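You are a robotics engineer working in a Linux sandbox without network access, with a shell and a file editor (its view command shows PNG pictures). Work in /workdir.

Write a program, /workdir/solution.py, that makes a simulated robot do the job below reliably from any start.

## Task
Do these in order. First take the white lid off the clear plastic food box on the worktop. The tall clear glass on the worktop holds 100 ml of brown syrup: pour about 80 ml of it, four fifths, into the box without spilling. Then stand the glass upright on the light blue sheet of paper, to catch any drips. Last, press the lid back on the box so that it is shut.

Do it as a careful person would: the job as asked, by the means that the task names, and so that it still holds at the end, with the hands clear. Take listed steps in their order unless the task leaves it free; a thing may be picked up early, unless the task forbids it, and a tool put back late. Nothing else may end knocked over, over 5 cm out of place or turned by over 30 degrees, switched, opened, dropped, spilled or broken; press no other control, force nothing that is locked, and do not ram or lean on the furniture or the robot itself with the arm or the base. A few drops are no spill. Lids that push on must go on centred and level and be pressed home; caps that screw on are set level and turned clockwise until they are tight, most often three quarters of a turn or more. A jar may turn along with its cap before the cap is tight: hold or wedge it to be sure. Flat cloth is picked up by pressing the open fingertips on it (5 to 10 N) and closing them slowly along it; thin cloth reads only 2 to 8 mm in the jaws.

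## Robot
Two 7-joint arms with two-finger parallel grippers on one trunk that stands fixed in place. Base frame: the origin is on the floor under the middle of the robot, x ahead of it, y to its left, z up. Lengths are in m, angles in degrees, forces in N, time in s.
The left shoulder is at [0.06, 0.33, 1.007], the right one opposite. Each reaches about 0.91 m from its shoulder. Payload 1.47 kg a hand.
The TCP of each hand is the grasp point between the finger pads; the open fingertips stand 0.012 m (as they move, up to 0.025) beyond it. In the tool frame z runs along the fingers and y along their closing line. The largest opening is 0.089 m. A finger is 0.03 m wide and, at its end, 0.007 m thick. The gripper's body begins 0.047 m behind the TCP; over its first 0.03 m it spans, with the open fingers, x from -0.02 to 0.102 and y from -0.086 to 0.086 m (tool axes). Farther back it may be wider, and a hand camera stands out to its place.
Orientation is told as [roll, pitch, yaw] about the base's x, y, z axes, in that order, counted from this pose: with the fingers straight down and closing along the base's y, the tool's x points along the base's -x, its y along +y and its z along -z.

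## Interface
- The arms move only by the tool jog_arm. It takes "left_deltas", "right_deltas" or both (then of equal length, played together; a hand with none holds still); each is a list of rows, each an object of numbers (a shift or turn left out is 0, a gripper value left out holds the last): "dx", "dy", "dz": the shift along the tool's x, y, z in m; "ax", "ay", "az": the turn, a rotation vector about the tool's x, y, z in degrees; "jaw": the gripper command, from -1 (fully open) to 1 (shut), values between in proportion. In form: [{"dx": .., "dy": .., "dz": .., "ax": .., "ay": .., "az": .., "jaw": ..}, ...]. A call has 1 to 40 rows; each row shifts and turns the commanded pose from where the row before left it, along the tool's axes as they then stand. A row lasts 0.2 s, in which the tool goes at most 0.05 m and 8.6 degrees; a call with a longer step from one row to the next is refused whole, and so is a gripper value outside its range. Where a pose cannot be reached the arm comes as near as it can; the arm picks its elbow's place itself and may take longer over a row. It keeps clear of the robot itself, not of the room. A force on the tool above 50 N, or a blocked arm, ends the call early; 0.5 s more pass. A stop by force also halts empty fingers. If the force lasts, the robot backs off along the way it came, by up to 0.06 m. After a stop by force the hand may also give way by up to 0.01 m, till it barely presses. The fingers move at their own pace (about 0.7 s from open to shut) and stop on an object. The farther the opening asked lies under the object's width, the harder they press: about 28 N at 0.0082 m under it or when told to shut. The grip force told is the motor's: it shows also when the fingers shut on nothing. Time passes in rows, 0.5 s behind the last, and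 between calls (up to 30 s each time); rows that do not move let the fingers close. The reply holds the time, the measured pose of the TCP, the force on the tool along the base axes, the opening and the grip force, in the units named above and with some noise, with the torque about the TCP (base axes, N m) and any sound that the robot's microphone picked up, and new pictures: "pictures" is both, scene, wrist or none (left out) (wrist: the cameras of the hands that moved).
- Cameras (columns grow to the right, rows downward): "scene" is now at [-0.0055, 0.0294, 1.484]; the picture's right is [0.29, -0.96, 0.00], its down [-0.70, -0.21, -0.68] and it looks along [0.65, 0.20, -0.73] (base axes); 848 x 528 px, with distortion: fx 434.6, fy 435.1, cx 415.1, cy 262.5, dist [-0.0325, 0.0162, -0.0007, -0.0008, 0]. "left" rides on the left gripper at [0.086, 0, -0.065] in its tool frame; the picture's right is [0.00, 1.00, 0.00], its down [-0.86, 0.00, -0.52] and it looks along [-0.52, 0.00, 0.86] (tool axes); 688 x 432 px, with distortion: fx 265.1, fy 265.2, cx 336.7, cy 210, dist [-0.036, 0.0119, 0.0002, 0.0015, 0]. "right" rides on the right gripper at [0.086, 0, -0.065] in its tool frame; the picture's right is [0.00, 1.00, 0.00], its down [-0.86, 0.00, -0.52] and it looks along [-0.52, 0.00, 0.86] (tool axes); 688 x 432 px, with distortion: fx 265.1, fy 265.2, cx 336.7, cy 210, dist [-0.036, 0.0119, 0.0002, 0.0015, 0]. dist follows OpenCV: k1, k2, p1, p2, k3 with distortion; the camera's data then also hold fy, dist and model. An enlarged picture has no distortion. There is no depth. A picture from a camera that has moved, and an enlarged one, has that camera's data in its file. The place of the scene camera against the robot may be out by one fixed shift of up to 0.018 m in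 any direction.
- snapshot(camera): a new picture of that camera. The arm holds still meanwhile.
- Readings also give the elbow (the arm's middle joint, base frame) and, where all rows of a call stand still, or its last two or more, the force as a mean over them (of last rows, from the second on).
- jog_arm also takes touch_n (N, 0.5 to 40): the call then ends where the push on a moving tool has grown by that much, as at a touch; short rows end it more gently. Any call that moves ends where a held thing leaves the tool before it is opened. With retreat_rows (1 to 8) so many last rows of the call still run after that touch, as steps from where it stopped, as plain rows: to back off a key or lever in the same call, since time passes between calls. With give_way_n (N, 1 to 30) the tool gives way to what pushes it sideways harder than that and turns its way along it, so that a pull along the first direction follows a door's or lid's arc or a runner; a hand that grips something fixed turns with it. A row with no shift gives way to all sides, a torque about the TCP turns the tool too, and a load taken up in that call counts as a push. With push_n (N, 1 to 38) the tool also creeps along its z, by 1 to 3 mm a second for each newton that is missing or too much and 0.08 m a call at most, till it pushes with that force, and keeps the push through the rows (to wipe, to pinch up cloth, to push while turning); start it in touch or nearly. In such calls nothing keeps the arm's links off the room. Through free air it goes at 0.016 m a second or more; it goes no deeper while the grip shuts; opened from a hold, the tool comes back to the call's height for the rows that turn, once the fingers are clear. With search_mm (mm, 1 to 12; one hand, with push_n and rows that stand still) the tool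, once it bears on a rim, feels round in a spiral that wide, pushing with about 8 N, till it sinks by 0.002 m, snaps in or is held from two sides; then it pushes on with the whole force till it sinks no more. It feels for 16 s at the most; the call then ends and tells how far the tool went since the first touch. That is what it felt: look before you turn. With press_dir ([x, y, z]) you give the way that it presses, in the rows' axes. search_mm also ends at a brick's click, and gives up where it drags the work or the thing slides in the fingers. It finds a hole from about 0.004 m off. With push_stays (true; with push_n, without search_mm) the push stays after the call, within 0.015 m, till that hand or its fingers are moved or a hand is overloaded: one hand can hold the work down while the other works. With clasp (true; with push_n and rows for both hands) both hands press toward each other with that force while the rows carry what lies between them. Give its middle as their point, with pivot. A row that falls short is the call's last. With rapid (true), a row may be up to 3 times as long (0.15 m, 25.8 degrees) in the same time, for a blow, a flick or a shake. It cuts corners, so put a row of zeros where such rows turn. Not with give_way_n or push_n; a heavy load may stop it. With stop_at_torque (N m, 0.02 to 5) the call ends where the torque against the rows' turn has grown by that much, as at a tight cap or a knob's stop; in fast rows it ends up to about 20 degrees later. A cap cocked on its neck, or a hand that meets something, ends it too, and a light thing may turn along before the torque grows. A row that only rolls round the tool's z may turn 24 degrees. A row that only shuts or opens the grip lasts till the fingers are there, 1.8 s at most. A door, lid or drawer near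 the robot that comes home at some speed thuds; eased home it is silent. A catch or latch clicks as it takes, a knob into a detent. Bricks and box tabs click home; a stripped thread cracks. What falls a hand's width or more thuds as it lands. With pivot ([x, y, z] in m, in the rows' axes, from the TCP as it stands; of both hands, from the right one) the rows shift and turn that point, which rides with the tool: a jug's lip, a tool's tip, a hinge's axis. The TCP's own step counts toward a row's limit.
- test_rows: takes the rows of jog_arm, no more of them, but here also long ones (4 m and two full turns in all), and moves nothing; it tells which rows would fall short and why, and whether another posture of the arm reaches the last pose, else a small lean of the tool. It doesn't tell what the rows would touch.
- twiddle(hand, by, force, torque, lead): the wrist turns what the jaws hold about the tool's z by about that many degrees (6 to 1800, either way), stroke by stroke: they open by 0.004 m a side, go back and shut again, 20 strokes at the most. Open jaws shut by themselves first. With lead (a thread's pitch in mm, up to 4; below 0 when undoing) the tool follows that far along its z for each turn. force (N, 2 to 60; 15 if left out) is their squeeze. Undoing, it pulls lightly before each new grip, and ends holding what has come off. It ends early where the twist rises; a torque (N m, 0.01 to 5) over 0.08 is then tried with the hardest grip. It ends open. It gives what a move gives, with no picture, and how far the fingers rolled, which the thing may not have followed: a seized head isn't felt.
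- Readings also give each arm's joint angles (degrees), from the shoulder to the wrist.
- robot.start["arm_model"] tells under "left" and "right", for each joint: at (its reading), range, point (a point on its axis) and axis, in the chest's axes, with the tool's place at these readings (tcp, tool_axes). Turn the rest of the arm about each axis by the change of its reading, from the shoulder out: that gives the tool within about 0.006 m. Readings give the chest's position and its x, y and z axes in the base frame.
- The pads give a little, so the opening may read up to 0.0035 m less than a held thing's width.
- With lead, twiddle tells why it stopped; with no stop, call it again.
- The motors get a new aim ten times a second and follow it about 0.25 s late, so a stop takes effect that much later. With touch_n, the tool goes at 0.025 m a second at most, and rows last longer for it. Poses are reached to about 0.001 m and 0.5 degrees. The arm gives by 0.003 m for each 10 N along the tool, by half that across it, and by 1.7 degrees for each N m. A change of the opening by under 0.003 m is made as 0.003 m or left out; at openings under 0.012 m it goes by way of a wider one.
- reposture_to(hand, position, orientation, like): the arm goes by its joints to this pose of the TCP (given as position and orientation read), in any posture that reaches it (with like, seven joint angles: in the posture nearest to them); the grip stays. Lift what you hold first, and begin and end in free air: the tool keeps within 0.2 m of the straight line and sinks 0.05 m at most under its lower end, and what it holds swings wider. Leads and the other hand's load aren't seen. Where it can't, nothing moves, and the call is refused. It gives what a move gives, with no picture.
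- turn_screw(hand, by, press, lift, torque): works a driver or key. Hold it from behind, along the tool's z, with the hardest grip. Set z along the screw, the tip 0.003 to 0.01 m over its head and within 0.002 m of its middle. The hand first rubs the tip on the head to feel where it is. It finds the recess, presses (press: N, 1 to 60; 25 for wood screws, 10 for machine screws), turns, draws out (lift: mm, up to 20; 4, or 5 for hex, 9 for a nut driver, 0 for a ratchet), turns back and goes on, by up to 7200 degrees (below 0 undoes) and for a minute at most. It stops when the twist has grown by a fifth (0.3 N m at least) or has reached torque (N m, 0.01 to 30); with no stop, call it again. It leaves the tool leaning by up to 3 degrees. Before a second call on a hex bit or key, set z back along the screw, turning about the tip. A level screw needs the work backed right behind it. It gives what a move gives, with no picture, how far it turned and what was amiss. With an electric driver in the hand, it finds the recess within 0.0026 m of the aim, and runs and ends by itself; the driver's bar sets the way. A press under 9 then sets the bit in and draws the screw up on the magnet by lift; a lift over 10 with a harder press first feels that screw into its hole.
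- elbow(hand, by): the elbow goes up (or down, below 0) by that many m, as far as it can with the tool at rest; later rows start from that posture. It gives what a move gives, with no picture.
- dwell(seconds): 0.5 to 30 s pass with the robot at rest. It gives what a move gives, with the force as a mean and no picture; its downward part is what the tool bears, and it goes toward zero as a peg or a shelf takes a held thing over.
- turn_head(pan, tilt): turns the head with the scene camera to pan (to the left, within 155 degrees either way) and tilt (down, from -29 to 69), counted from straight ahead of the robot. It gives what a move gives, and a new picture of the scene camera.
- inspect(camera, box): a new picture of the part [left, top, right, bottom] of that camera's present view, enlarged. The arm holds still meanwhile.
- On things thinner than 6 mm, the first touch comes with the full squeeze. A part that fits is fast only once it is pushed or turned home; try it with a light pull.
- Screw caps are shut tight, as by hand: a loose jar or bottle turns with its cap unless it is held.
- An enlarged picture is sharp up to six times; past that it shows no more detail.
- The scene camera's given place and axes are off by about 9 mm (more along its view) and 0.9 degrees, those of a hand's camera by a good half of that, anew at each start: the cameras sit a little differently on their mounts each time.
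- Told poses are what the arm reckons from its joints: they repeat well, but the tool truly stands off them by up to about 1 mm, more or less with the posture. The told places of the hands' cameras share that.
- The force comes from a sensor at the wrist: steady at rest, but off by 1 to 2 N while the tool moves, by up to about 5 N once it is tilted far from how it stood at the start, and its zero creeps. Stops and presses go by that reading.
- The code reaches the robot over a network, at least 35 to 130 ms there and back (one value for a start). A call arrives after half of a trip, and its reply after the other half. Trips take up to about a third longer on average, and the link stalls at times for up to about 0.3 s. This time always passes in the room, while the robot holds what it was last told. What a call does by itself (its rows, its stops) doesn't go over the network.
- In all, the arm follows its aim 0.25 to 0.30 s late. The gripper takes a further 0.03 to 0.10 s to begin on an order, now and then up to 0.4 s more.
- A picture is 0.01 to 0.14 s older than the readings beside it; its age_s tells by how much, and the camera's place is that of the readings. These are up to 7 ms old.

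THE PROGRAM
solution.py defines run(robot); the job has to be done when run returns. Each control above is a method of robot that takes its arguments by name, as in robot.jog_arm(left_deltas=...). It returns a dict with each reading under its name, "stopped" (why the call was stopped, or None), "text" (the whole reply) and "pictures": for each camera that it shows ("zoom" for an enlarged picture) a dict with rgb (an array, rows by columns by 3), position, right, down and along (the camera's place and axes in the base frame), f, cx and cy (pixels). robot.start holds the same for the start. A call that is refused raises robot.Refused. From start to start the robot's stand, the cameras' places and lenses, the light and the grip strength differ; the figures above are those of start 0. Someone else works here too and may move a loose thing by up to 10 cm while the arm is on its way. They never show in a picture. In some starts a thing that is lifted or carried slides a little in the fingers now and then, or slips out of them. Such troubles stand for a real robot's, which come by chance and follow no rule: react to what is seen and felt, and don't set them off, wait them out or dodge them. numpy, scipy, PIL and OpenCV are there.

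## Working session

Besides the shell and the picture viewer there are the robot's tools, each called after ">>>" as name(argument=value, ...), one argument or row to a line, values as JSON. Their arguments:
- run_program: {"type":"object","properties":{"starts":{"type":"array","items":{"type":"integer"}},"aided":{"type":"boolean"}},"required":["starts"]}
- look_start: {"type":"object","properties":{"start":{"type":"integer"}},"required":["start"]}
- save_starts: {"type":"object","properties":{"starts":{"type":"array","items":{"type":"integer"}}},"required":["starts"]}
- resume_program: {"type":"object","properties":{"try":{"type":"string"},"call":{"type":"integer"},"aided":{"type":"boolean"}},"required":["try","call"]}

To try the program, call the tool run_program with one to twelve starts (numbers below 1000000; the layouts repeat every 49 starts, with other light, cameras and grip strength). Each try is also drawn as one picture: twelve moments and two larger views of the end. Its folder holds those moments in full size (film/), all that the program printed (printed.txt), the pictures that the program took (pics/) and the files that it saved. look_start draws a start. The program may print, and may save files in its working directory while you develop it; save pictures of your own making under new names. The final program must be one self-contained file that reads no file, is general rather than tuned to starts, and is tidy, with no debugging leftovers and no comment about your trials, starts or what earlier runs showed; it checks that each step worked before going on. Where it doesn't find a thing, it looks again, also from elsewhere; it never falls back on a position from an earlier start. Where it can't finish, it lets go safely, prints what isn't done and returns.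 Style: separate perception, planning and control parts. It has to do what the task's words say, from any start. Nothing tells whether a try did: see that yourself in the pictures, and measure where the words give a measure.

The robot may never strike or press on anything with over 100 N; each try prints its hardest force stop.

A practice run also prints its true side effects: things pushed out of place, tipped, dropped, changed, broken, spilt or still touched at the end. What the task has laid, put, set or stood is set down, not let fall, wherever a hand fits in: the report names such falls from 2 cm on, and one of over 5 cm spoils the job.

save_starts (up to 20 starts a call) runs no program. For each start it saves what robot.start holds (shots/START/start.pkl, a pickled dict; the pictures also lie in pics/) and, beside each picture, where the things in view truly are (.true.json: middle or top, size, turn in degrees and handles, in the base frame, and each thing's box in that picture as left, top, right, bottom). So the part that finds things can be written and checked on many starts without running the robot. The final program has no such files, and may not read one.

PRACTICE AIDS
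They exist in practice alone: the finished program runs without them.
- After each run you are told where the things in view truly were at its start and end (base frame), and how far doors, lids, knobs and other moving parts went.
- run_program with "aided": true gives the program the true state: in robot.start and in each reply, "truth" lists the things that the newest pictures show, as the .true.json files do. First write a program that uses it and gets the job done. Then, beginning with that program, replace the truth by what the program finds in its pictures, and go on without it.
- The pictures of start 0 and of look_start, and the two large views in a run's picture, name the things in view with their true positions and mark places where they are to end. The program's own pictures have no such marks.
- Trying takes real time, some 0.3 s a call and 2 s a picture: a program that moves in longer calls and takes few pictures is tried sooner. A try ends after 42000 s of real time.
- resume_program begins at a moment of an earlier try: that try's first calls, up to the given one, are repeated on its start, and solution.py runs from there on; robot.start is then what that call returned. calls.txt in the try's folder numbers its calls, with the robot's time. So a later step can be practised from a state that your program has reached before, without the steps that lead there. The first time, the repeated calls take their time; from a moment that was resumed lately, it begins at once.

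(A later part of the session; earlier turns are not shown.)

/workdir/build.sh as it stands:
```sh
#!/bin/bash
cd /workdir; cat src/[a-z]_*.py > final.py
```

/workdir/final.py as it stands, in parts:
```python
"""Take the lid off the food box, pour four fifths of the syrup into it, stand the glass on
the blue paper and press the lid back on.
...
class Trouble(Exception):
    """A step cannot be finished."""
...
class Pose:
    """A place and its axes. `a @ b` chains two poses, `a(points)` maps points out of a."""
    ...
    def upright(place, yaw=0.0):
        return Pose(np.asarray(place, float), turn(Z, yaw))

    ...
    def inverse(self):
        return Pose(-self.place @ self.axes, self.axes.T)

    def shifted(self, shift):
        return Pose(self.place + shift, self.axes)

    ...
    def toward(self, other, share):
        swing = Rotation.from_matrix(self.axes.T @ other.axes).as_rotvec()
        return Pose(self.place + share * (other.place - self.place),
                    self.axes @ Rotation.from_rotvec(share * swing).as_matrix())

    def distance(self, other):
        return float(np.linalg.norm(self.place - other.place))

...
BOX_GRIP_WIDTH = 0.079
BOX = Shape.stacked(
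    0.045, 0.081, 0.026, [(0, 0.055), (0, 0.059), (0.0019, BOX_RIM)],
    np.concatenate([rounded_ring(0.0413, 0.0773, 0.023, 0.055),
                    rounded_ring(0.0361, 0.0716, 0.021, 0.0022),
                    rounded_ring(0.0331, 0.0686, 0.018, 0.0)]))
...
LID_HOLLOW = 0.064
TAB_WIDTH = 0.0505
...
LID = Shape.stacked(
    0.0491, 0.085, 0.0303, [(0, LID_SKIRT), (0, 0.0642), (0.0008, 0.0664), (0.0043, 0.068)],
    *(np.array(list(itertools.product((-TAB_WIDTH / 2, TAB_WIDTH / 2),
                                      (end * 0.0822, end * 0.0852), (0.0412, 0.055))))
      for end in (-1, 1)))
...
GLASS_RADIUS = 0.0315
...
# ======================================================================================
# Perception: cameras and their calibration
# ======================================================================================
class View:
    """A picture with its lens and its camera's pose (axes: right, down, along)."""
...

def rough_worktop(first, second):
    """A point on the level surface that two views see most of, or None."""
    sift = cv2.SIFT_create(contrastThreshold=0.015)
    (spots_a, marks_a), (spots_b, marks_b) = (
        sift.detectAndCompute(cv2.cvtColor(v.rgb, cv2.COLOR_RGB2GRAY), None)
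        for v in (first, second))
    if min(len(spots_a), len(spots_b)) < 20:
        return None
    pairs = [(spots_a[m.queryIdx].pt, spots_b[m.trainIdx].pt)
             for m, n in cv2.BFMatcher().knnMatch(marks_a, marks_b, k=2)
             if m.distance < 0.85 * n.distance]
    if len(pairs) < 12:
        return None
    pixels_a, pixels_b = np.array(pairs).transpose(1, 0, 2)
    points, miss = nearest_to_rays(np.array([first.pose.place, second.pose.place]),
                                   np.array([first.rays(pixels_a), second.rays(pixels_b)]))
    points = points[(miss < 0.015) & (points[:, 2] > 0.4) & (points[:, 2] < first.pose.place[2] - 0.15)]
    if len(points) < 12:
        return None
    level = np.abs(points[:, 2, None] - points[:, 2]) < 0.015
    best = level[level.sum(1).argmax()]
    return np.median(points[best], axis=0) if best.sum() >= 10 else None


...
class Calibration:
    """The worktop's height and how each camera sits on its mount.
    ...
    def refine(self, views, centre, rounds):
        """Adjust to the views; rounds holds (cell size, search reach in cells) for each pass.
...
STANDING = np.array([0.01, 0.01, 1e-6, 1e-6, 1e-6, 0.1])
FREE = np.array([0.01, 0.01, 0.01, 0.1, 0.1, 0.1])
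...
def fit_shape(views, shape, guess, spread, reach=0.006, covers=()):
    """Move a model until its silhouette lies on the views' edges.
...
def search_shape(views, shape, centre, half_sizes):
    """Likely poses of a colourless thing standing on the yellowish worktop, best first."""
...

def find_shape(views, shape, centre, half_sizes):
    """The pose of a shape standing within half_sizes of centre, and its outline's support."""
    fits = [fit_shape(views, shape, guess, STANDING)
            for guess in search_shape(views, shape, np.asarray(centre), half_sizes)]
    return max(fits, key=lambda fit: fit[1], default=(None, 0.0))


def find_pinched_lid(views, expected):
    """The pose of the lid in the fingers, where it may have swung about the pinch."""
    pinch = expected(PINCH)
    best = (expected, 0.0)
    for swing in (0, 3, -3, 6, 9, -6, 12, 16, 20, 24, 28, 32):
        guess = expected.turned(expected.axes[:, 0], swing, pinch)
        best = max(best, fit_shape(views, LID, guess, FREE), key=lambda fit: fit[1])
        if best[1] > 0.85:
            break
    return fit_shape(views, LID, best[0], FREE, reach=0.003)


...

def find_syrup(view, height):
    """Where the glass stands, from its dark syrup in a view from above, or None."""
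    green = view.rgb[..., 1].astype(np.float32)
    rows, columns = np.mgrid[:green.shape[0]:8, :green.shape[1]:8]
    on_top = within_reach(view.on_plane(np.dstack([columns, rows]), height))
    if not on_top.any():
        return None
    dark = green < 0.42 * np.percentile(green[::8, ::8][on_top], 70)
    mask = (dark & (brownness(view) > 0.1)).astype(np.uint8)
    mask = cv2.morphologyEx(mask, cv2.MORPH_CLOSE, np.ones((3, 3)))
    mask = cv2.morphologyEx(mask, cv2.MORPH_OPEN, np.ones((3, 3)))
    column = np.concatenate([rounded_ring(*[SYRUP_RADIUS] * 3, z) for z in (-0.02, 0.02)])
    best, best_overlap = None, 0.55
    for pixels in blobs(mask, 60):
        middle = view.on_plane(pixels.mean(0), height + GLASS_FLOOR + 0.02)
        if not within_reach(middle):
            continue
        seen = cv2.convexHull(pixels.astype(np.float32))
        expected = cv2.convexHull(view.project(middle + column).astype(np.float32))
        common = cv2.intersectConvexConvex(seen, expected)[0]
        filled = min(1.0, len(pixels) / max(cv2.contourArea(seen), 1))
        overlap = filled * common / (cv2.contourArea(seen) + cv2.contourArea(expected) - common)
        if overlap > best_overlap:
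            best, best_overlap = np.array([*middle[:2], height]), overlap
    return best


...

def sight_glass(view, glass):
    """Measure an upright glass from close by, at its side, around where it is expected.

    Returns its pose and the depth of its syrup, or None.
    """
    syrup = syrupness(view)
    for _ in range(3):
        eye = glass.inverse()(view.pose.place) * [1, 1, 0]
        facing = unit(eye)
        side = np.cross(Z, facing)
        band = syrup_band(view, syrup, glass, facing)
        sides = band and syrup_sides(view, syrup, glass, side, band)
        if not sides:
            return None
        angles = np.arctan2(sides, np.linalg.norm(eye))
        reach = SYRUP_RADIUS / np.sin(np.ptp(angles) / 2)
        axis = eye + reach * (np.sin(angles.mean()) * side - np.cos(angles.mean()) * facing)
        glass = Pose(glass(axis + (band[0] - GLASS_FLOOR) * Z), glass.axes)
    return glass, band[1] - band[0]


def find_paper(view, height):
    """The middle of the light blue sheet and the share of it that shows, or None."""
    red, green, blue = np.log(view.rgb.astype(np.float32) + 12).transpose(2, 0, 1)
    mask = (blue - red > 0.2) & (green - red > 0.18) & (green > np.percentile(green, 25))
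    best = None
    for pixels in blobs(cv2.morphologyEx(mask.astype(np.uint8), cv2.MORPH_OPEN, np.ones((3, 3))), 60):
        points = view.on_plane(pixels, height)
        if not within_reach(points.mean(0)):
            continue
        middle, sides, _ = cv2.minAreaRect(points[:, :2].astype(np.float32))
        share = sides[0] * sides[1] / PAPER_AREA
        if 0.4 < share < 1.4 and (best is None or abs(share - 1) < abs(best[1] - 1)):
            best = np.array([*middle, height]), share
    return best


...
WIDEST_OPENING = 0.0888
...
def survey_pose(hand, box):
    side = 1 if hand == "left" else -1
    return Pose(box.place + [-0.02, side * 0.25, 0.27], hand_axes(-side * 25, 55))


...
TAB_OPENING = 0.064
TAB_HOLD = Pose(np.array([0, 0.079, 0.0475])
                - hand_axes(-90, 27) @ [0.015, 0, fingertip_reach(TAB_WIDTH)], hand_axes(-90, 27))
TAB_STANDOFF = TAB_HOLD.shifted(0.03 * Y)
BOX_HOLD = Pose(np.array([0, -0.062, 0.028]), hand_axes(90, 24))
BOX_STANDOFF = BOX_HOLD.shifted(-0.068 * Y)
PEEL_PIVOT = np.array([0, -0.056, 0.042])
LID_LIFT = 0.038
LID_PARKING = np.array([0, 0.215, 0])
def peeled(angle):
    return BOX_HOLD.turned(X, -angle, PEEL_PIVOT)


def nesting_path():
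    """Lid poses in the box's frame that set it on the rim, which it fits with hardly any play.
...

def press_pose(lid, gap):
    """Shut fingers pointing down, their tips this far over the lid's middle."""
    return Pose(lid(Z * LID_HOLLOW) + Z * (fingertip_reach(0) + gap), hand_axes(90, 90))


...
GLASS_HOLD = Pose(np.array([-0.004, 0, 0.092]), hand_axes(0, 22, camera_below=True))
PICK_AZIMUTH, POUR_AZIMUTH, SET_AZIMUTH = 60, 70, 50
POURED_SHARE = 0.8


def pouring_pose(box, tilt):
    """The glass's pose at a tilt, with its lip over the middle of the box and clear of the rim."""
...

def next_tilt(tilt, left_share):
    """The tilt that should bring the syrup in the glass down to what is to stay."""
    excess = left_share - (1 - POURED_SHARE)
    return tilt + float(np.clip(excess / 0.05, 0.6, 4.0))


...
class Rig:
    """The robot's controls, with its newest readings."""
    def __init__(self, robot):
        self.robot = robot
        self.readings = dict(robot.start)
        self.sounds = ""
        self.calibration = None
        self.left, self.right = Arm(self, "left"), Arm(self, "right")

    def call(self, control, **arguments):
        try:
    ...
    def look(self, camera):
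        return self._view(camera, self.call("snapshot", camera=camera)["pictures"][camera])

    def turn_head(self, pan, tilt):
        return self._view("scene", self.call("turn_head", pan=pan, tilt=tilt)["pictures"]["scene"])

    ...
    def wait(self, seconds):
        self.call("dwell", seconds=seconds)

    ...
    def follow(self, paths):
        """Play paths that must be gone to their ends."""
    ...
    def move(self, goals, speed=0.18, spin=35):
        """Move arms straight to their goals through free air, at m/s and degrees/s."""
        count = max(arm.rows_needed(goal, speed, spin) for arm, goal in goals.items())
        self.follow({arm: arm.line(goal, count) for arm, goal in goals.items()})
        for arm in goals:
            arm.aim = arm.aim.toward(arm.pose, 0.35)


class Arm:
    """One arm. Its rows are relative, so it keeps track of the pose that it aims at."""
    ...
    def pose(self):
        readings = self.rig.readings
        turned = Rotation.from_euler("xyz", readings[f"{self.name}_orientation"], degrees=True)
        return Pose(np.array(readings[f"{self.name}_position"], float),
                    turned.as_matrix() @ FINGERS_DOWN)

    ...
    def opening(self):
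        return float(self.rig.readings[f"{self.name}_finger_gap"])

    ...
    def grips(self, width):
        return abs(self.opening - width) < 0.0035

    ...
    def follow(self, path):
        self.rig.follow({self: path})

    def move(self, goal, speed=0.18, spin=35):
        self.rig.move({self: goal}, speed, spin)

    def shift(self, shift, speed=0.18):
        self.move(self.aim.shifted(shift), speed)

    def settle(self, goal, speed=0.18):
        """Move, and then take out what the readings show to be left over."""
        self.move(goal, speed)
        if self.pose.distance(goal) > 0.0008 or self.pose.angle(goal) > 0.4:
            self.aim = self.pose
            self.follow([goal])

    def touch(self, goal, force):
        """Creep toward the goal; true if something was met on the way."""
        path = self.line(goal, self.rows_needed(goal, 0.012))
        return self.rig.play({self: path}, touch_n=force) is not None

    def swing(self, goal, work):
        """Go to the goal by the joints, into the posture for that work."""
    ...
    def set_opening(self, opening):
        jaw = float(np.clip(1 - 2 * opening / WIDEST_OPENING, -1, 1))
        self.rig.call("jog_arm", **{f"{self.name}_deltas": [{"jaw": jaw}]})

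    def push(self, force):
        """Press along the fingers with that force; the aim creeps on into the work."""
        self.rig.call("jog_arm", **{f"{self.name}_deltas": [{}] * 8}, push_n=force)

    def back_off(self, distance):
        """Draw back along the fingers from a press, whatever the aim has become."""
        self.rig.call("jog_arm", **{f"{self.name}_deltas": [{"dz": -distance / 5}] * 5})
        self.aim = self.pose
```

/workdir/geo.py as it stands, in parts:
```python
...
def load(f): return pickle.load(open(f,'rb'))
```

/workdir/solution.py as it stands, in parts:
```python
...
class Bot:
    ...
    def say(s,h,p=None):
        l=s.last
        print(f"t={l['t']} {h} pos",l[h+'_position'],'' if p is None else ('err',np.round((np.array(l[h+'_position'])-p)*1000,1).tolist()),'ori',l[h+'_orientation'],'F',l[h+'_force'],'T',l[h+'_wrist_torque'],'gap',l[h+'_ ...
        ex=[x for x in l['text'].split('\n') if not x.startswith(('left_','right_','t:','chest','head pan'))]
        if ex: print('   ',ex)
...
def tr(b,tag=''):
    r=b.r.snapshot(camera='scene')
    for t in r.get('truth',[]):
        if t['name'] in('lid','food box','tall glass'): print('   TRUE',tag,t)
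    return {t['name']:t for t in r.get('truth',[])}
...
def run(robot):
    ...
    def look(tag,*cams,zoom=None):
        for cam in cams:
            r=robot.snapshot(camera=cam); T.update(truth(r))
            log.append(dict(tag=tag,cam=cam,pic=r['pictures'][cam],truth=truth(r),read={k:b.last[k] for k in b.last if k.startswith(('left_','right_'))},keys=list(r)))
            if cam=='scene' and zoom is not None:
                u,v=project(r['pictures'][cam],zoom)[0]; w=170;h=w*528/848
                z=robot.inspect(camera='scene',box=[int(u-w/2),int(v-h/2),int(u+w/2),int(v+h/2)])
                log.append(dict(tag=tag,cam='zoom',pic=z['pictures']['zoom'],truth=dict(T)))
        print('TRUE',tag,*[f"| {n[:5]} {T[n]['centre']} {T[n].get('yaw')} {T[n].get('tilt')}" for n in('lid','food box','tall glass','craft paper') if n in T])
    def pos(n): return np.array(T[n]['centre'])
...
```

View /tmp/m.png

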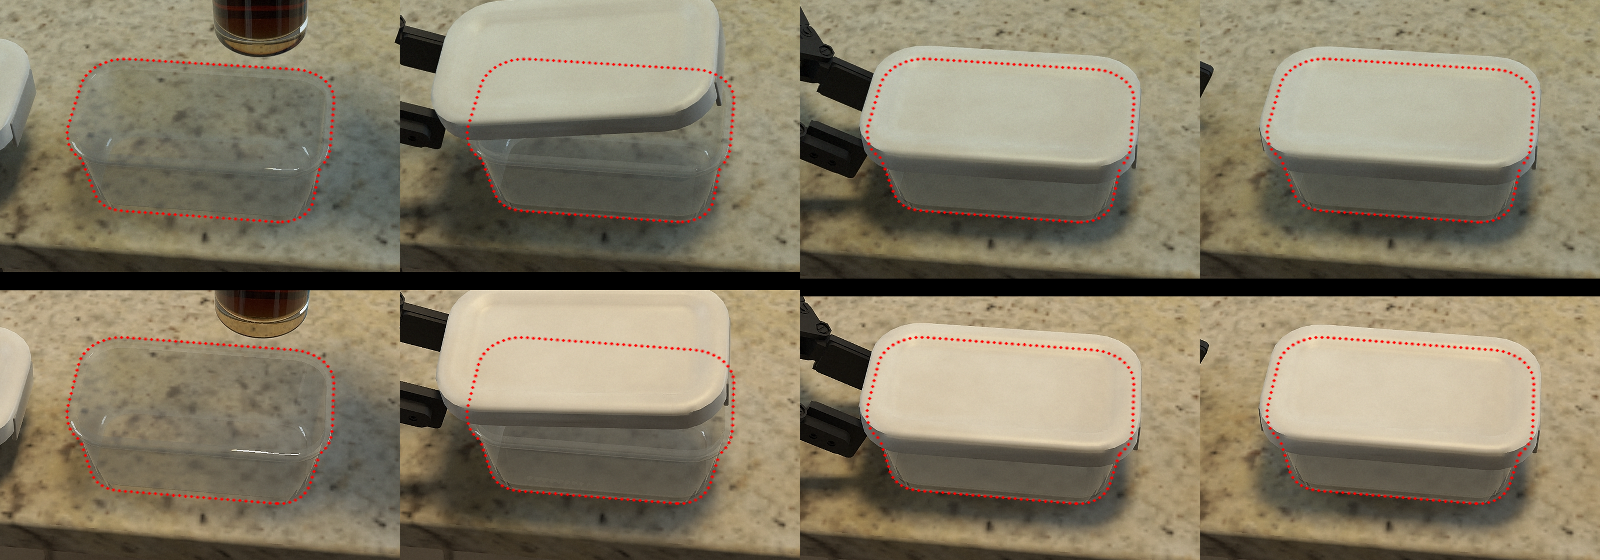

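```bash
cd /workdir && python - <<'E'
s=open('src/d_outline.py').read()
old=s[s.index('def find_shape('):s.index('def find_pinched_lid(')]
new='''def find_shape(views, shape, near, reach, covers=()):
    """The pose of a shape standing within reach of a pose, and its outline's support."""
    best = fit_shape(views, shape, near, STANDING, covers=covers)
    if best[1] > 0.9:
        return best
    fits = [fit_shape(views, shape, guess, STANDING, covers=covers)
            for guess in search_shape(views, shape, near.place, (reach, reach))]
    return max([best] + fits, key=lambda fit: fit[1])


'''
s=s.replace(old,new)
open('src/d_outline.py','w').write(s)
E
cat > src/h_look.py <<'E'
# ======================================================================================
# Control: looking for things
# ======================================================================================

HEAD_POSES = ((5, 45), (30, 45), (-20, 45), (5, 30), (5, 60))
SURE = 0.75


class Lookout:
    """Points the cameras and tells where things are."""

    def __init__(self, rig):
        self.rig = rig
        self.scene = None
        self.hand_views = []

    @property
    def height(self):
        return self.rig.calibration.height

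    def look_with_hands(self):
        self.hand_views += [self.rig.look("left"), self.rig.look("right")]
        return self.hand_views[-2:]

    def find_worktop(self):
        for _ in range(4):
            spot = rough_worktop(*self.look_with_hands())
            if spot is not None:
                self.rig.calibration = Calibration(spot[2])
                return
            self.rig.move({arm: arm.aim.shifted(0.04 * X) for arm in self.rig.arms})
        raise Trouble("the worktop was not found")

    def calibrate(self, box, rounds):
        """Add the hands' present views to the calibration; returns the box's pose or None."""
        rig = self.rig
        self.look_with_hands()
        self.scene = rig.look("scene")
        zoom = rig.zoom(self.scene, box.place, 0.34)
        support = rig.calibration.refine(self.hand_views[-8:] + [self.scene, zoom],
                                         box.place + 0.14 * X, rounds)
        box, sure = find_shape([zoom], LID, Pose.upright([*box.place[:2], self.height], box.yaw), 0.08)
        return box if min(support.values()) >= 30 and sure > SURE else None

    def survey(self):
        """Find the worktop and the shut box on it, and calibrate the cameras roughly."""
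        self.find_worktop()
        for pan, tilt in HEAD_POSES:
            views = self.hand_views[-2:] + [self.rig.turn_head(pan, tilt)]
            for guess in search_shape(views, LID, np.array([0.6, 0, self.height]), (0.35, 0.5))[:1]:
                for arm in self.rig.arms:
                    arm.swing(survey_pose(arm.name, guess), "survey")
                box = self.calibrate(guess, [(0.002, 14), (0.0015, 5)])
                if box:
                    return box
        raise Trouble("the food box was not found")

    def locate(self, shape, near, covers=()):
        """The pose of the box or the lid on it: looked for where it was, then ever wider."""
        near = Pose.upright([*near.place[:2], self.height], near.yaw)
        guess = near
        for width in (0.3, 0.6, 0.3, 1.0, 0.3):
            views = [self.rig.zoom(self.scene, guess.place + 0.03 * Z, width)]
            if width > 0.6:
                views += [self.rig.look(arm.name) for arm in self.rig.arms]
            pose, sure = find_shape(views, shape, guess if width == 0.3 else near, width / 4, covers)
            if width == 0.3 and sure > SURE:
                return pose
            guess = pose
        return None

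    def glass_spot(self):
        """Roughly where the glass stands, or None."""
        for camera in ("scene", "right", "left"):
            spot = find_syrup(self.rig.look(camera), self.height)
            if spot is not None:
                return spot
        return None

    def paper_spot(self, least_share):
        """The middle of the blue sheet if that much of it is in plain view, else None."""
        found = find_paper(self.rig.look("scene"), self.height)
        if found:
            found = find_paper(self.rig.zoom(self.scene, found[0], 0.45), self.height)
        return found[0] if found and found[1] > least_share else None

    def held_lid(self, expected):
        """The pose of the lid in the left hand, or None."""
        pose, sure = find_pinched_lid([self.rig.look("left")], expected)
        return pose if sure > SURE else None

    def resting_lid(self, expected):
        """The pose of a lid that was let go of and may lie askew, or None."""
        views = [self.rig.zoom(self.scene, expected(Z * LID_HOLLOW), 0.3), self.rig.look("left")]
        pose, sure = fit_shape(views, LID, expected, FREE, reach=0.01)
        return pose if sure > SURE else None
E
cat > src/i_job.py <<'E'


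# ======================================================================================
# Control: the job
# ======================================================================================

TRIES = 4


def moved(before, after, distance=0.004):
    return before.distance(after) > distance or before.angle(after) > 3


class Job:
    """The task's steps. Each one checks its result and raises Trouble if it cannot get there."""

    def __init__(self, robot):
        self.rig = Rig(robot)
        self.left, self.right = self.rig.left, self.rig.right
        self.lookout = Lookout(self.rig)
        self.box = None
        self.lid_in_hand = None
        self.glass_in_hand = None
        self.glass_home = None
        self.full_depth = None

    def locate_box(self, shape, covers=()):
        """Look for the box, shut or open; true if it is still where it was."""
        box = self.lookout.locate(shape, self.box, covers)
        if box is None:
            raise Trouble("the food box was lost from sight")
        stayed, self.box = not moved(self.box, box), box
        return stayed

    # ---- Taking the lid off

    def take_lid_off(self):
        self.box = self.lookout.survey()
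        for arm in self.rig.arms:
            arm.swing(self.box @ HOVERS[arm.name], "box")
        self.left.set_opening(TAB_OPENING)
        self.box = self.lookout.calibrate(self.box, [(0.0015, 6)]) or self.box
        for _ in range(TRIES):
            self.stand_by_box()
            if self.grip_box_and_tab() and self.peel_lid():
                break
            self.let_go_of_box()
        else:
            raise Trouble("the lid would not come off")
        self.left.shift(self.box.axes @ LID_PARKING)
        self.left.shift(-LID_LIFT * Z, speed=0.06)
        self.right.set_opening(WIDEST_OPENING)
        self.right.move(self.box @ BOX_STANDOFF.shifted(-0.012 * Y), speed=0.1)
        self.right.move(self.box @ HOVERS["right"])

    def stand_by_box(self):
        """Bring both hands down beside the box's ends, following it if it is moved meanwhile."""
        standoffs = {self.left: TAB_STANDOFF, self.right: BOX_STANDOFF}
        self.locate_box(LID)
        for _ in range(2 * TRIES):
            self.rig.move({arm: (self.box @ pose).shifted(0.1 * Z) for arm, pose in standoffs.items()})
            if not self.locate_box(LID):
                continue
            self.rig.move({arm: self.box @ pose for arm, pose in standoffs.items()}, speed=0.12)
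            if self.locate_box(LID):
                return
            self.rig.move({arm: arm.aim.shifted(0.1 * Z) for arm in standoffs})
        raise Trouble("the food box does not stay in its place")

    def grip_box_and_tab(self):
        if self.right.touch(self.box @ BOX_HOLD, 8):
            return False
        self.right.set_opening(0)
        if not self.right.grips(BOX_GRIP_WIDTH):
            return False
        self.locate_box(LID)
        self.left.settle(self.box @ TAB_STANDOFF.toward(TAB_HOLD, 0.6), speed=0.05)
        self.left.move(self.box @ TAB_HOLD, speed=0.015)
        self.left.set_opening(0)
        return self.left.grips(TAB_WIDTH)

    def peel_lid(self):
        """Tip the box out of the lid, stand it up again and lift the lid clear."""
        hold = self.right.aim @ BOX_HOLD.inverse()
        self.rig.sounds = ""
        angle = 0
        for end in (26, 30, 34):
            self.right.follow([hold @ peeled(a) for a in range(angle + 2, end + 1, 2)])
            angle = end
            if "pop" in self.rig.sounds or not self.left.grips(TAB_WIDTH):
                break
        popped = "pop" in self.rig.sounds
        if popped:
            self.left.follow([self.left.aim.shifted(0.002 * Z)])
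        self.right.follow([hold @ peeled(a) for a in np.linspace(angle, 0, 10)[1:]])
        if not popped or not self.left.grips(TAB_WIDTH):
            return False
        self.left.shift((LID_LIFT - 0.002) * Z, speed=0.02)
        self.lid_in_hand = TAB_HOLD.inverse()
        return self.measure_lid_in_hand()

    def measure_lid_in_hand(self):
        lid = self.left.grips(TAB_WIDTH) and self.lookout.held_lid(self.left.pose @ self.lid_in_hand)
        self.lid_in_hand = self.left.pose.inverse() @ lid if lid else None
        return bool(lid)

    def let_go_of_box(self):
        self.left.set_opening(TAB_OPENING)
        self.right.set_opening(WIDEST_OPENING)
        away = self.box.axes[:, 1]
        self.rig.move({self.left: self.left.aim.shifted(0.04 * away),
                       self.right: self.right.aim.shifted(-0.07 * away)}, speed=0.08)
        self.rig.move({arm: arm.aim.shifted(0.1 * Z) for arm in self.rig.arms})

    # ---- Pouring

    @property
    def glass(self):
        return self.right.pose @ self.glass_in_hand

    def carry_glass(self, glass, speed=0.1):
        self.right.move(glass @ self.glass_in_hand.inverse(), speed, spin=20)
        if not self.right.grips(2 * GLASS_RADIUS):
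            self.glass_in_hand = None
            raise Trouble("the glass slipped out of the hand")

    def pour_syrup(self):
        self.right.move(Pose(np.array([*self.right.aim.place[:2], self.lookout.height + 0.27]),
                             self.right.aim.axes))
        self.pick_up_glass()
        self.full_depth = self.measure_glass_in_hand()
        tilt = FIRST_TILT
        for _ in range(2 * TRIES):
            self.bring_glass_over_box()
            self.tip_glass(tilt)
            left_share = self.measure_glass_in_hand() / self.full_depth
            if left_share < 1 - POURED_SHARE + 0.04:
                return
            tilt = next_tilt(tilt, left_share)
        raise Trouble(f"{left_share:.0%} of the syrup is still in the glass")

    def pick_up_glass(self):
        for attempt in range(2 * TRIES):
            spot = self.lookout.glass_spot()
            if spot is None:
                self.right.shift([0, -0.04, 0])
                continue
            glass = Pose.upright(spot, PICK_AZIMUTH)
            above = glass @ GLASS_HOLD.shifted([-0.12, 0, 0.18])
            if self.right.aim.angle(above) > 90:
                self.right.swing(above, "glass")
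            else:
                self.right.move(above)
            if self.grip_glass(glass):
                return
            self.right.set_opening(WIDEST_OPENING)
            self.right.move(glass @ GLASS_HOLD.shifted([-0.12, 0, 0]), speed=0.1)
            self.right.move(above)
        raise Trouble("the glass could not be picked up")

    def grip_glass(self, glass):
        """Close in on the glass by sight, grip it and lift it a little; true if it came along."""
        for short in (0.12, 0.08):
            self.right.move(glass @ GLASS_HOLD.shifted([-short, 0, 0]), speed=0.15)
            sight = sight_glass(self.rig.look("right"), glass)
            if sight is None or sight[0].distance(glass) > 0.03:
                return False
            glass = Pose(np.array([*sight[0].place[:2], self.lookout.height]), glass.axes)
        self.right.move(glass @ GLASS_HOLD.shifted([-0.06, 0, 0]), speed=0.06)
        self.right.move(glass @ GLASS_HOLD, speed=0.06)
        self.right.set_opening(0)
        if not self.right.grips(2 * GLASS_RADIUS):
            return False
        self.right.shift(CARRY_HEIGHT * Z, speed=0.05)
        if not self.right.grips(2 * GLASS_RADIUS):
            return False
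        self.glass_in_hand, self.glass_home = GLASS_HOLD.inverse(), glass
        return True

    def measure_glass_in_hand(self):
        """Find how the upright glass now sits in the fingers; returns the syrup's depth."""
        for _ in range(3):
            sight = sight_glass(self.rig.look("right"), self.glass)
            if sight:
                self.glass_in_hand = self.right.pose.inverse() @ sight[0]
                return sight[1]
            self.rig.wait(1)
        raise Trouble("the syrup in the glass cannot be made out")

    def bring_glass_over_box(self):
        self.locate_box(BOX)
        for _ in range(TRIES):
            start = pouring_pose(self.box, 0)
            self.carry_glass(Pose(np.array([*self.glass.place[:2], start.place[2]]), self.glass.axes))
            self.carry_glass(start)
            if self.locate_box(BOX):
                return
        raise Trouble("the food box does not stay in its place")

    def tip_glass(self, tilt):
        hand = self.glass_in_hand.inverse()
        for tilts in tipping_strokes(tilt):
            self.right.follow([pouring_pose(self.box, t) @ hand for t in tilts])
        self.rig.wait(1.5)

    # ---- Standing the glass on the paper

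    def stand_glass_on_paper(self):
        for _ in range(TRIES):
            paper = self.look_for_paper()
            self.carry_glass(Pose.upright(paper + CARRY_HEIGHT * Z, SET_AZIMUTH))
            now = self.lookout.paper_spot(0.9)
            if now is None or np.linalg.norm(now - paper) < 0.01:
                break
        self.set_glass_down()
        now = self.lookout.paper_spot(0.6)
        sight = sight_glass(self.rig.look("right"), self.glass_home)
        if sight is None or now is None or np.linalg.norm((sight[0].place - now)[:2]) > 0.03:
            raise Trouble("the glass does not stand on the blue paper")
        self.right.shift([-0.04, -0.06, 0.12])

    def look_for_paper(self):
        """Hold the glass aside, so that it hides nothing of the sheet."""
        for aside in ([-0.02, -0.1], [-0.08, -0.14], [0.04, -0.18]):
            self.carry_glass(Pose.upright(self.glass_home.place + [*aside, 0.08], SET_AZIMUTH))
            paper = self.lookout.paper_spot(0.9)
            if paper is not None:
                return paper
        raise Trouble("the blue paper was not found")

    def set_glass_down(self):
        """Lower the glass till the worktop bears it, let go and draw the hand back."""
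        self.measure_glass_in_hand()
        glass = Pose.upright([*self.glass.place[:2], self.lookout.height], self.glass.yaw)
        self.carry_glass(glass.shifted(0.012 * Z), speed=0.06)
        if not self.right.touch(glass.shifted(-0.015 * Z) @ self.glass_in_hand.inverse(), 3):
            raise Trouble("the glass met nothing where the worktop should be")
        self.right.set_opening(WIDEST_OPENING)
        self.glass_in_hand, self.glass_home = None, glass
        self.right.shift(-0.1 * glass.axes[:, 0], speed=0.1)

    # ---- Shutting the box

    def shut_box(self):
        for _ in range(TRIES):
            if self.lay_lid_on():
                break
        else:
            raise Trouble("the lid would not settle on the box")
        self.left.move(self.box @ HOVERS["left"].shifted(0.04 * Y))
        self.press_lid_home()

    def carry_lid(self, lid, speed=0.15):
        self.left.move(lid @ self.lid_in_hand.inverse(), speed)
        if not self.measure_lid_in_hand():
            raise Trouble("the lid slipped out of the hand")

    @property
    def lid(self):
        return self.left.pose @ self.lid_in_hand

    def lay_lid_on(self):
        """Nest the lid on the box and let go of it; false if it is to be tried again."""
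        path = nesting_path()
        rise = self.lookout.height + LID_LIFT + 0.005 - self.lid.place[2]
        self.carry_lid(self.lid.shifted(max(rise, 0) * Z), speed=0.08)
        self.locate_box(BOX, [self.lid(LID.parts[0])])
        for _ in range(TRIES):
            self.carry_lid(self.box @ path[0])
            if self.locate_box(BOX, [self.lid(LID.parts[0])]):
                break
        hand = self.lid_in_hand.inverse()
        self.left.settle(self.box @ path[0] @ hand)
        self.left.follow([self.box @ lid @ hand for lid in path[1:]])
        if not self.measure_lid_in_hand():
            raise Trouble("the lid slipped out of the hand")
        self.locate_box(BOX, [self.lid(LID.parts[0])])
        if not seated(self.lid, self.box):
            return False
        lid, self.lid_in_hand = self.lid, None
        self.left.set_opening(TAB_OPENING)
        self.left.shift(0.05 * self.box.axes[:, 1], speed=0.08)
        lid = self.lookout.resting_lid(lid)
        if lid is None or not seated(lid, self.box):
            raise Trouble("the lid lies askew on the box")
        return True

    def press_lid_home(self):
        self.right.set_opening(0)
        self.right.swing(press_pose(self.box, 0.12).shifted(-0.06 * Y), "press")
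        for _ in range(TRIES):
            self.locate_box(LID)
            self.right.move(press_pose(self.box, 0.04))
            if not self.locate_box(LID):
                continue
            self.right.move(press_pose(self.box, 0.01), speed=0.08)
            if not self.right.touch(press_pose(self.box, -0.008), 2):
                self.right.shift(0.06 * Z)
                continue
            self.rig.sounds = ""
            for force in (12, 24, 32, 38):
                self.right.push(force)
                if "snap" in self.rig.sounds:
                    break
            self.right.back_off(0.1)
            if "snap" in self.rig.sounds:
                self.right.shift([0, -0.2, 0.02])
                return
        raise Trouble("the lid did not snap shut")

    # ---- Giving up

    def let_go_safely(self):
        """Put down whatever the hands hold, and take them up out of the way."""
        for release in (self.return_glass, self.lay_lid_aside, self.raise_hands):
            try:
                release()
            except Trouble as trouble:
                print(f"While letting go: {trouble}.")

    def return_glass(self):
        if self.glass_in_hand:
            self.carry_glass(Pose.upright(self.glass.place + 0.02 * Z, self.glass_home.yaw))
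            self.carry_glass(Pose(np.array([*self.glass_home.place[:2], self.glass.place[2]]),
                                  self.glass_home.axes))
            self.set_glass_down()

    def lay_lid_aside(self):
        pass

    def raise_hands(self):
        self.rig.move({arm: arm.aim.shifted(0.1 * Z) for arm in self.rig.arms}, speed=0.1)


def run(robot):
    job = Job(robot)
    steps = [("take the lid off the box", job.take_lid_off),
             ("pour the syrup into the box", job.pour_syrup),
             ("stand the glass on the paper", job.stand_glass_on_paper),
             ("press the lid back on", job.shut_box)]
    for done, (_, step) in enumerate(steps):
        try:
            step()
        except Trouble as trouble:
            print(f"Stopped: {trouble}.")
            job.let_go_safely()
            print("Not done: " + "; ".join(name for name, _ in steps[done:]) + ".")
            return
    print("All steps are done.")
E
python - <<'E'
s=open('src/f_plan.py').read()
s=s.replace('''PEEL_PIVOT =''','''HOVERS = {"left": Pose(np.array([0, 0.2, 0.16]), TAB_HOLD.axes),
          "right": Pose(np.array([0, -0.16, 0.16]), BOX_HOLD.axes)}
PEEL_PIVOT =''')
s=s.replace('''def press_pose(''','''def seated(lid, box):
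    """Whether the lid lies level and centred on the box, with its skirt over the rim."""
    offset = box.inverse()(lid(Z * LID_HOLLOW)) - Z * LID_HOLLOW
    return (np.linalg.norm(offset[:2]) < 0.004 and offset[2] < 0.005
            and lid.tilt < 2 and lid.angle(box) < 3)


def press_pose(''')
s=s.replace('''POURED_SHARE = 0.8
''','''CARRY_HEIGHT = 0.03
POURED_SHARE = 0.8
FIRST_TILT = 91
''')
s=s.replace('''def next_tilt(''','''def tipping_strokes(tilt):
    """Tilts, one a row: up to where nothing runs yet, to the given tilt and back, and upright."""
    dry = 56
    return (np.linspace(0, dry, 9)[1:],
            np.concatenate([[62, 67], np.linspace(70, tilt, 8), np.full(12, tilt),
                            np.linspace(tilt, dry, 7)[1:]]),
            np.linspace(dry, 0, 9)[1:])


def next_tilt(''')
open('src/f_plan.py','w').write(s)
s=open('src/g_arm.py').read()
s=s.replace('''        self.left, self.right = Arm(self, "left"), Arm(self, "right")
''','''        self.left, self.right = Arm(self, "left"), Arm(self, "right")
        self.arms = (self.right, self.left)
''')
open('src/g_arm.py','w').write(s)
E
cat > dev.py <<'E'


# ---------------- development wrapper (not part of the final program) ----------------
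import pickle, sys, time, traceback, builtins
DEV=dict(POUR=False)
exec(DEV_OVERRIDES)
_LOG=[]; _F=open('trace.txt','w'); _T={}; _STATE=dict(t=0)
def _w(*a): builtins.print(*a,file=_F,flush=True)
def _where():
    f=sys._getframe(2); names=[]
    while f:
        if isinstance(f.f_locals.get('self'),(Job,Lookout)) and not f.f_code.co_name.startswith(('_','<')): names.append(f.f_code.co_name)
        f=f.f_back
    return '<'.join(names[:2])
def _r(v,k=1000,n=1): return np.round(np.asarray(v,float)*k,n).tolist()
_call=Rig.call
def _dev_call(self,control,**a):
    try: r=_call(self,control,**a)
    except Trouble as e:
        _w('REFUSED',control,_where(),e); raise
    w=_where(); _STATE['t']=r.get('t',_STATE['t'])
    if isinstance(r.get('truth'),list):
        new={t['name']:t for t in r['truth']}
        for n in('lid','food box','tall glass','craft paper'):
            if n in new:
                o=_T.get(n); t=new[n]
                if o is None or np.linalg.norm(np.subtract(o['centre'],t['centre']))>.0015 or abs((o.get('tilt') or 0)-(t.get('tilt') or 0))>1 or abs((o.get('yaw') or 0)-(t.get('yaw') or 0))>1:
                    _w('      TRUE',n,t['centre'],t.get('yaw'),t.get('tilt'))
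                _T[n]=t
    for cam,p in (r.get('pictures') or {}).items():
        p=dict(p); p['png']=cv2.imencode('.png',np.asarray(p.pop('rgb')))[1]
        _LOG.append(dict(tag=str(len(_LOG)),where=w,cam=cam,pic=p,truth=dict(_T),t=_STATE['t'],read={k:v for k,v in self.readings.items() if k.startswith(('left_','right_'))},cal=self.calibration and (self.calibration.height,dict(self.calibration.mounts))))
        _w(f'  pic {len(_LOG)-1} {cam} {w}')
    if control not in('snapshot','inspect'):
        hs=[h for h in('left','right') if h+'_deltas' in a or a.get('hand')==h] or ['right']
        for h in hs:
            arm=getattr(self,h); n=len(a.get(h+'_deltas',[]))
            _w(f"t={r['t']} {w} {control[:3]}{n} {h[0].upper()}",_r(r[h+'_position'],1000,0),'e',_r(arm.pose.place-arm.aim.place) if control=='jog_arm' else '',round(arm.pose.angle(arm.aim),1) if control=='jog_arm' else '','F',r[h+'_force'],'gap',r[h+'_finger_gap'],'J',np.round(r[h+'_joint angles']).astype(int).tolist(),(r['stopped'] or '')[:110],*[x for x in r['text'].split('\n') if x.startswith('heard')])
    return r
Rig.call=_dev_call
def _fmt(x):
    if isinstance(x,Pose): return f'P{_r(x.place)} y{x.yaw:.1f} t{x.tilt:.1f}'
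    if isinstance(x,tuple): return '('+', '.join(map(_fmt,x))+')'
    if isinstance(x,np.ndarray): return str(_r(x))
    if isinstance(x,float): return f'{x:.4f}'
    return str(x)
def _spy(name):
    f=globals()[name]
    def g(*a,**k):
        t=time.process_time(); r=f(*a,**k); _w(f'    {name} ->',_fmt(r),f'{time.process_time()-t:.1f}s'); return r
    globals()[name]=g
for _n in('rough_worktop','find_shape','find_pinched_lid','find_syrup','sight_glass','find_paper','seated'): _spy(_n)
_refine=Calibration.refine
def _dev_refine(self,*a):
    r=_refine(self,*a); _w('    calibration',round(self.height*1000,1),r); return r
Calibration.refine=_dev_refine
if not DEV['POUR']:
    def _dry(self,tilt):
        hand=self.glass_in_hand.inverse()
        rows=self.right.rows([pouring_pose(self.box,t)@hand for t in np.linspace(0,DEV.get('TEST_TILT',100),15)[1:]]); self.right.aim=self.right.pose
        _w('    test_rows',self.rig.robot.test_rows(right_deltas=rows)['text'][:300].replace('\n',' '))
        self.full_depth*=5
    Job.tip_glass=_dry
exec(DEV_LATE)
_run=run
def run(robot):
    t0=time.time()
    for t in robot.start.get('truth',[]):
        if t['name'] in('lid','food box','tall glass','craft paper'): _T[t['name']]=t; _w('      TRUE',t['name'],t['centre'],t.get('yaw'),t.get('tilt'))
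    try: _run(robot)
    except Exception:
        _w(traceback.format_exc()); print(traceback.format_exc()[-600:])
    finally:
        pickle.dump(_LOG,open('log.pkl','wb')); _w('real',round(time.time()-t0))
E
cat > mkdev.sh <<'E'
#!/bin/bash
# usage: mkdev.sh "DEV['POUR']=True" [late.py]
cd /workdir; ./build.sh
python - "$1" "$2" <<'P'
import sys
late=open(sys.argv[2]).read() if sys.argv[2] else ''
open('solution.py','w').write(open('final.py').read()+f'\nDEV_OVERRIDES={sys.argv[1]!r}\nDEV_LATE={late!r}\n'+open('dev.py').read())
P
python -m pyflakes final.py 2>/dev/null; python -c "import final"
E
chmod +x mkdev.sh; ./mkdev.sh ""; python - <<'E'
import pickle,glob
from final import *
z=[]
for d in sorted(glob.glob('shots/*/start.pkl')):
    s=pickle.load(open(d,'rb')); p=rough_worktop(*[View(c,s['pictures'][c]) for c in('left','right')]); z.append(None if p is None else round(p[2]*1000-914))
print(z)
E
```

```text
[13, 3, -1, -5, 6, -15, 1, 4, -15, 12, 9, -5, -4, -6, -15, -5, -12, -1, 19, 10, 0, -28, 8, -3, -7, -12, 29, -13, 2, -1, 4, -30, 6, -15, -9, 13, 2, 6, 0, -3, -2, -11, -5, -10, 0, 34, 13, -14, -17, -2, -8, 17, -4, 14, 16, 7, 10, -1, 14, 22]
```

```bash
cd /workdir && sed -i 's/\[(0.002, 14), (0.0015, 5)\]/[(0.002, 16), (0.002, 8), (0.0015, 5)]/' src/h_look.py && ./mkdev.sh ""
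```

```text
(no output)
```

>>> run_program(
  starts=[7,31],
  aided=true,
)

```text
start 7: the program ran to its end; ended at 120 s after 97 calls; force stops 0; side effects: none; picture: runs/024_start7/film.png
truly, at the start (base frame, m): food box middle [0.465, 0.15, 0.944], turned -90.0 degrees; tall glass middle [0.62, -0.07, 0.989], turned -90.0 degrees; craft paper middle [0.785, -0.07, 0.914], its own corners [[0.713, -0.008, 0.914], [0.705, -0.122, 0.916], [0.857, -0.132, 0.914], [0.864, -0.019, 0.914]], 100% lying open; lid middle [0.465, 0.15, 0.973], turned -90.0 degrees; crayon middle [0.692, -0.21, 0.918], turned -78.0 degrees
truly, at the end (base frame, m): food box middle [0.472, 0.145, 0.944], turned -90.0 degrees; tall glass middle [0.788, -0.068, 0.989], turned -104.0 degrees; craft paper middle [0.785, -0.07, 0.914], its own corners [[0.713, -0.008, 0.914], [0.705, -0.122, 0.916], [0.857, -0.132, 0.914], [0.864, -0.019, 0.914]], 100% lying open; lid middle [0.472, 0.145, 0.973], turned -90.0 degrees; crayon middle [0.692, -0.21, 0.918], turned -78.0 degrees; crayon middle [0.75, -0.205, 0.918], turned -69.0 degrees; crayon middle [0.718, -0.295, 0.918], turned -106.0 degrees; middle cupboard drawer middle [0.693, 0.05, 0.79], slid to 0.0 (shut 0.0, open 0.575); note paper middle [0.785, 0.1, 0.914], its own corners [[0.711, 0.144, 0.914], [0.72, 0.044, 0.916], [0.859, 0.056, 0.914], [0.85, 0.156, 0.914]], 100% lying open; glue middle [0.855, 0.397, 0.984], slid to 0.008 (shut 0.0, open 0.02); top left drawer unit drawer middle [0.693, 0.55, 0.789], slid to 0.0 (shut 0.0, open 0.575); glue stick middle [0.855, 0.397, 0.957], turned -142.0 degrees; crayon middle [0.808, -0.2, 0.918], turned -104.0 degrees; glue stick knob middle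 [0.854, 0.397, 0.92], turned to 720.0 degrees (shut 0.0, open 1800.0); crayon middle [0.788, -0.31, 0.918], turned -96.0 degrees; folded rocket slip middle [0.864, 0.543, 0.923], its own corners [[0.803, 0.542, 0.95], [0.799, 0.524, 0.916], [0.92, 0.507, 0.916], [0.923, 0.525, 0.95]], 58% lying open
truly, parts that move: middle cupboard drawer slides from 0 (shut) to 575 (open) mm: 0 at the start, 0 to 0 on the way, 0 at the end; glue slides from 0 (shut) to 20 (open) mm: 8 at the start, 8 to 8 on the way, 8 at the end; top left drawer unit drawer slides from 0 (shut) to 575 (open) mm: 0 at the start, 0 to 0 on the way, 0 at the end; glue stick knob turns from 0 (shut) to 1800 (open) degrees: 720 at the start, -0 to 720 on the way, 720 at the end; second left drawer unit drawer slides from 0 (shut) to 575 (open) mm: 0 at the start, 0 to 0 on the way, 0 at the end
All steps are done.

start 31: the program ran to its end; ended at 106 s after 95 calls; force stops 0; side effects: none; picture: runs/024_start31/film.png
truly, at the start (base frame, m): food box middle [0.415, 0.1, 0.944], turned -90.0 degrees; tall glass middle [0.57, -0.12, 0.989], turned -90.0 degrees; craft paper middle [0.735, -0.12, 0.914], its own corners [[0.663, -0.058, 0.914], [0.655, -0.172, 0.916], [0.807, -0.182, 0.914], [0.814, -0.069, 0.914]], 100% lying open; lid middle [0.415, 0.1, 0.973], turned -90.0 degrees; crayon middle [0.642, -0.26, 0.918], turned -78.0 degrees
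truly, at the end (base frame, m): food box middle [0.427, 0.086, 0.944], turned -90.0 degrees; tall glass middle [0.735, -0.119, 0.989], turned -99.0 degrees; craft paper middle [0.735, -0.12, 0.914], its own corners [[0.663, -0.057, 0.914], [0.655, -0.171, 0.916], [0.806, -0.183, 0.914], [0.814, -0.069, 0.914]], 100% lying open; lid middle [0.427, 0.086, 0.975], turned -90.0 degrees; crayon middle [0.642, -0.26, 0.918], turned -78.0 degrees; crayon middle [0.7, -0.255, 0.918], turned -69.0 degrees; crayon middle [0.668, -0.345, 0.918], turned -106.0 degrees; crayon middle [0.758, -0.25, 0.918], turned -104.0 degrees; crayon middle [0.738, -0.36, 0.918], turned -96.0 degrees; crayon middle [0.778, -0.35, 0.918], turned -81.0 degrees; glue cap middle [0.905, -0.175, 0.984], turned -70.0 degrees; note paper middle [0.735, 0.05, 0.914], its own corners [[0.661, 0.094, 0.914], [0.67, -0.006, 0.916], [0.809, 0.006, 0.914], [0.8, 0.106, 0.914]], 100% lying open; marker middle [0.88, -0.324, 0.92], turned -9.0 degrees; marker middle [0.887, -0.232, 0.92], turned 9.0 degrees; glue stick middle [0.905, -0.175, 0.955], turned -70.0 degrees; glue middle [0.805, 0.347, 0.984], slid to 0.008 (shut 0.0, open 0.02)
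truly, parts that move: glue slides from 0 (shut) to 20 (open) mm: 8 at the start, 8 to 8 on the way, 8 at the end; middle cupboard drawer slides from 0 (shut) to 575 (open) mm: 0 at the start, 0 to 0 on the way, 0 at the end; top left drawer unit drawer slides from 0 (shut) to 575 (open) mm: 0 at the start, 0 to 0 on the way, 0 at the end; glue stick knob turns from 0 (shut) to 1800 (open) degrees: 720 at the start, -0 to 720 on the way, -0 at the end; second left drawer unit drawer slides from 0 (shut) to 575 (open) mm: 0 at the start, 0 to 0 on the way, 0 at the end
Stopped: the lid lies askew on the box.
Not done: press the lid back on.
```

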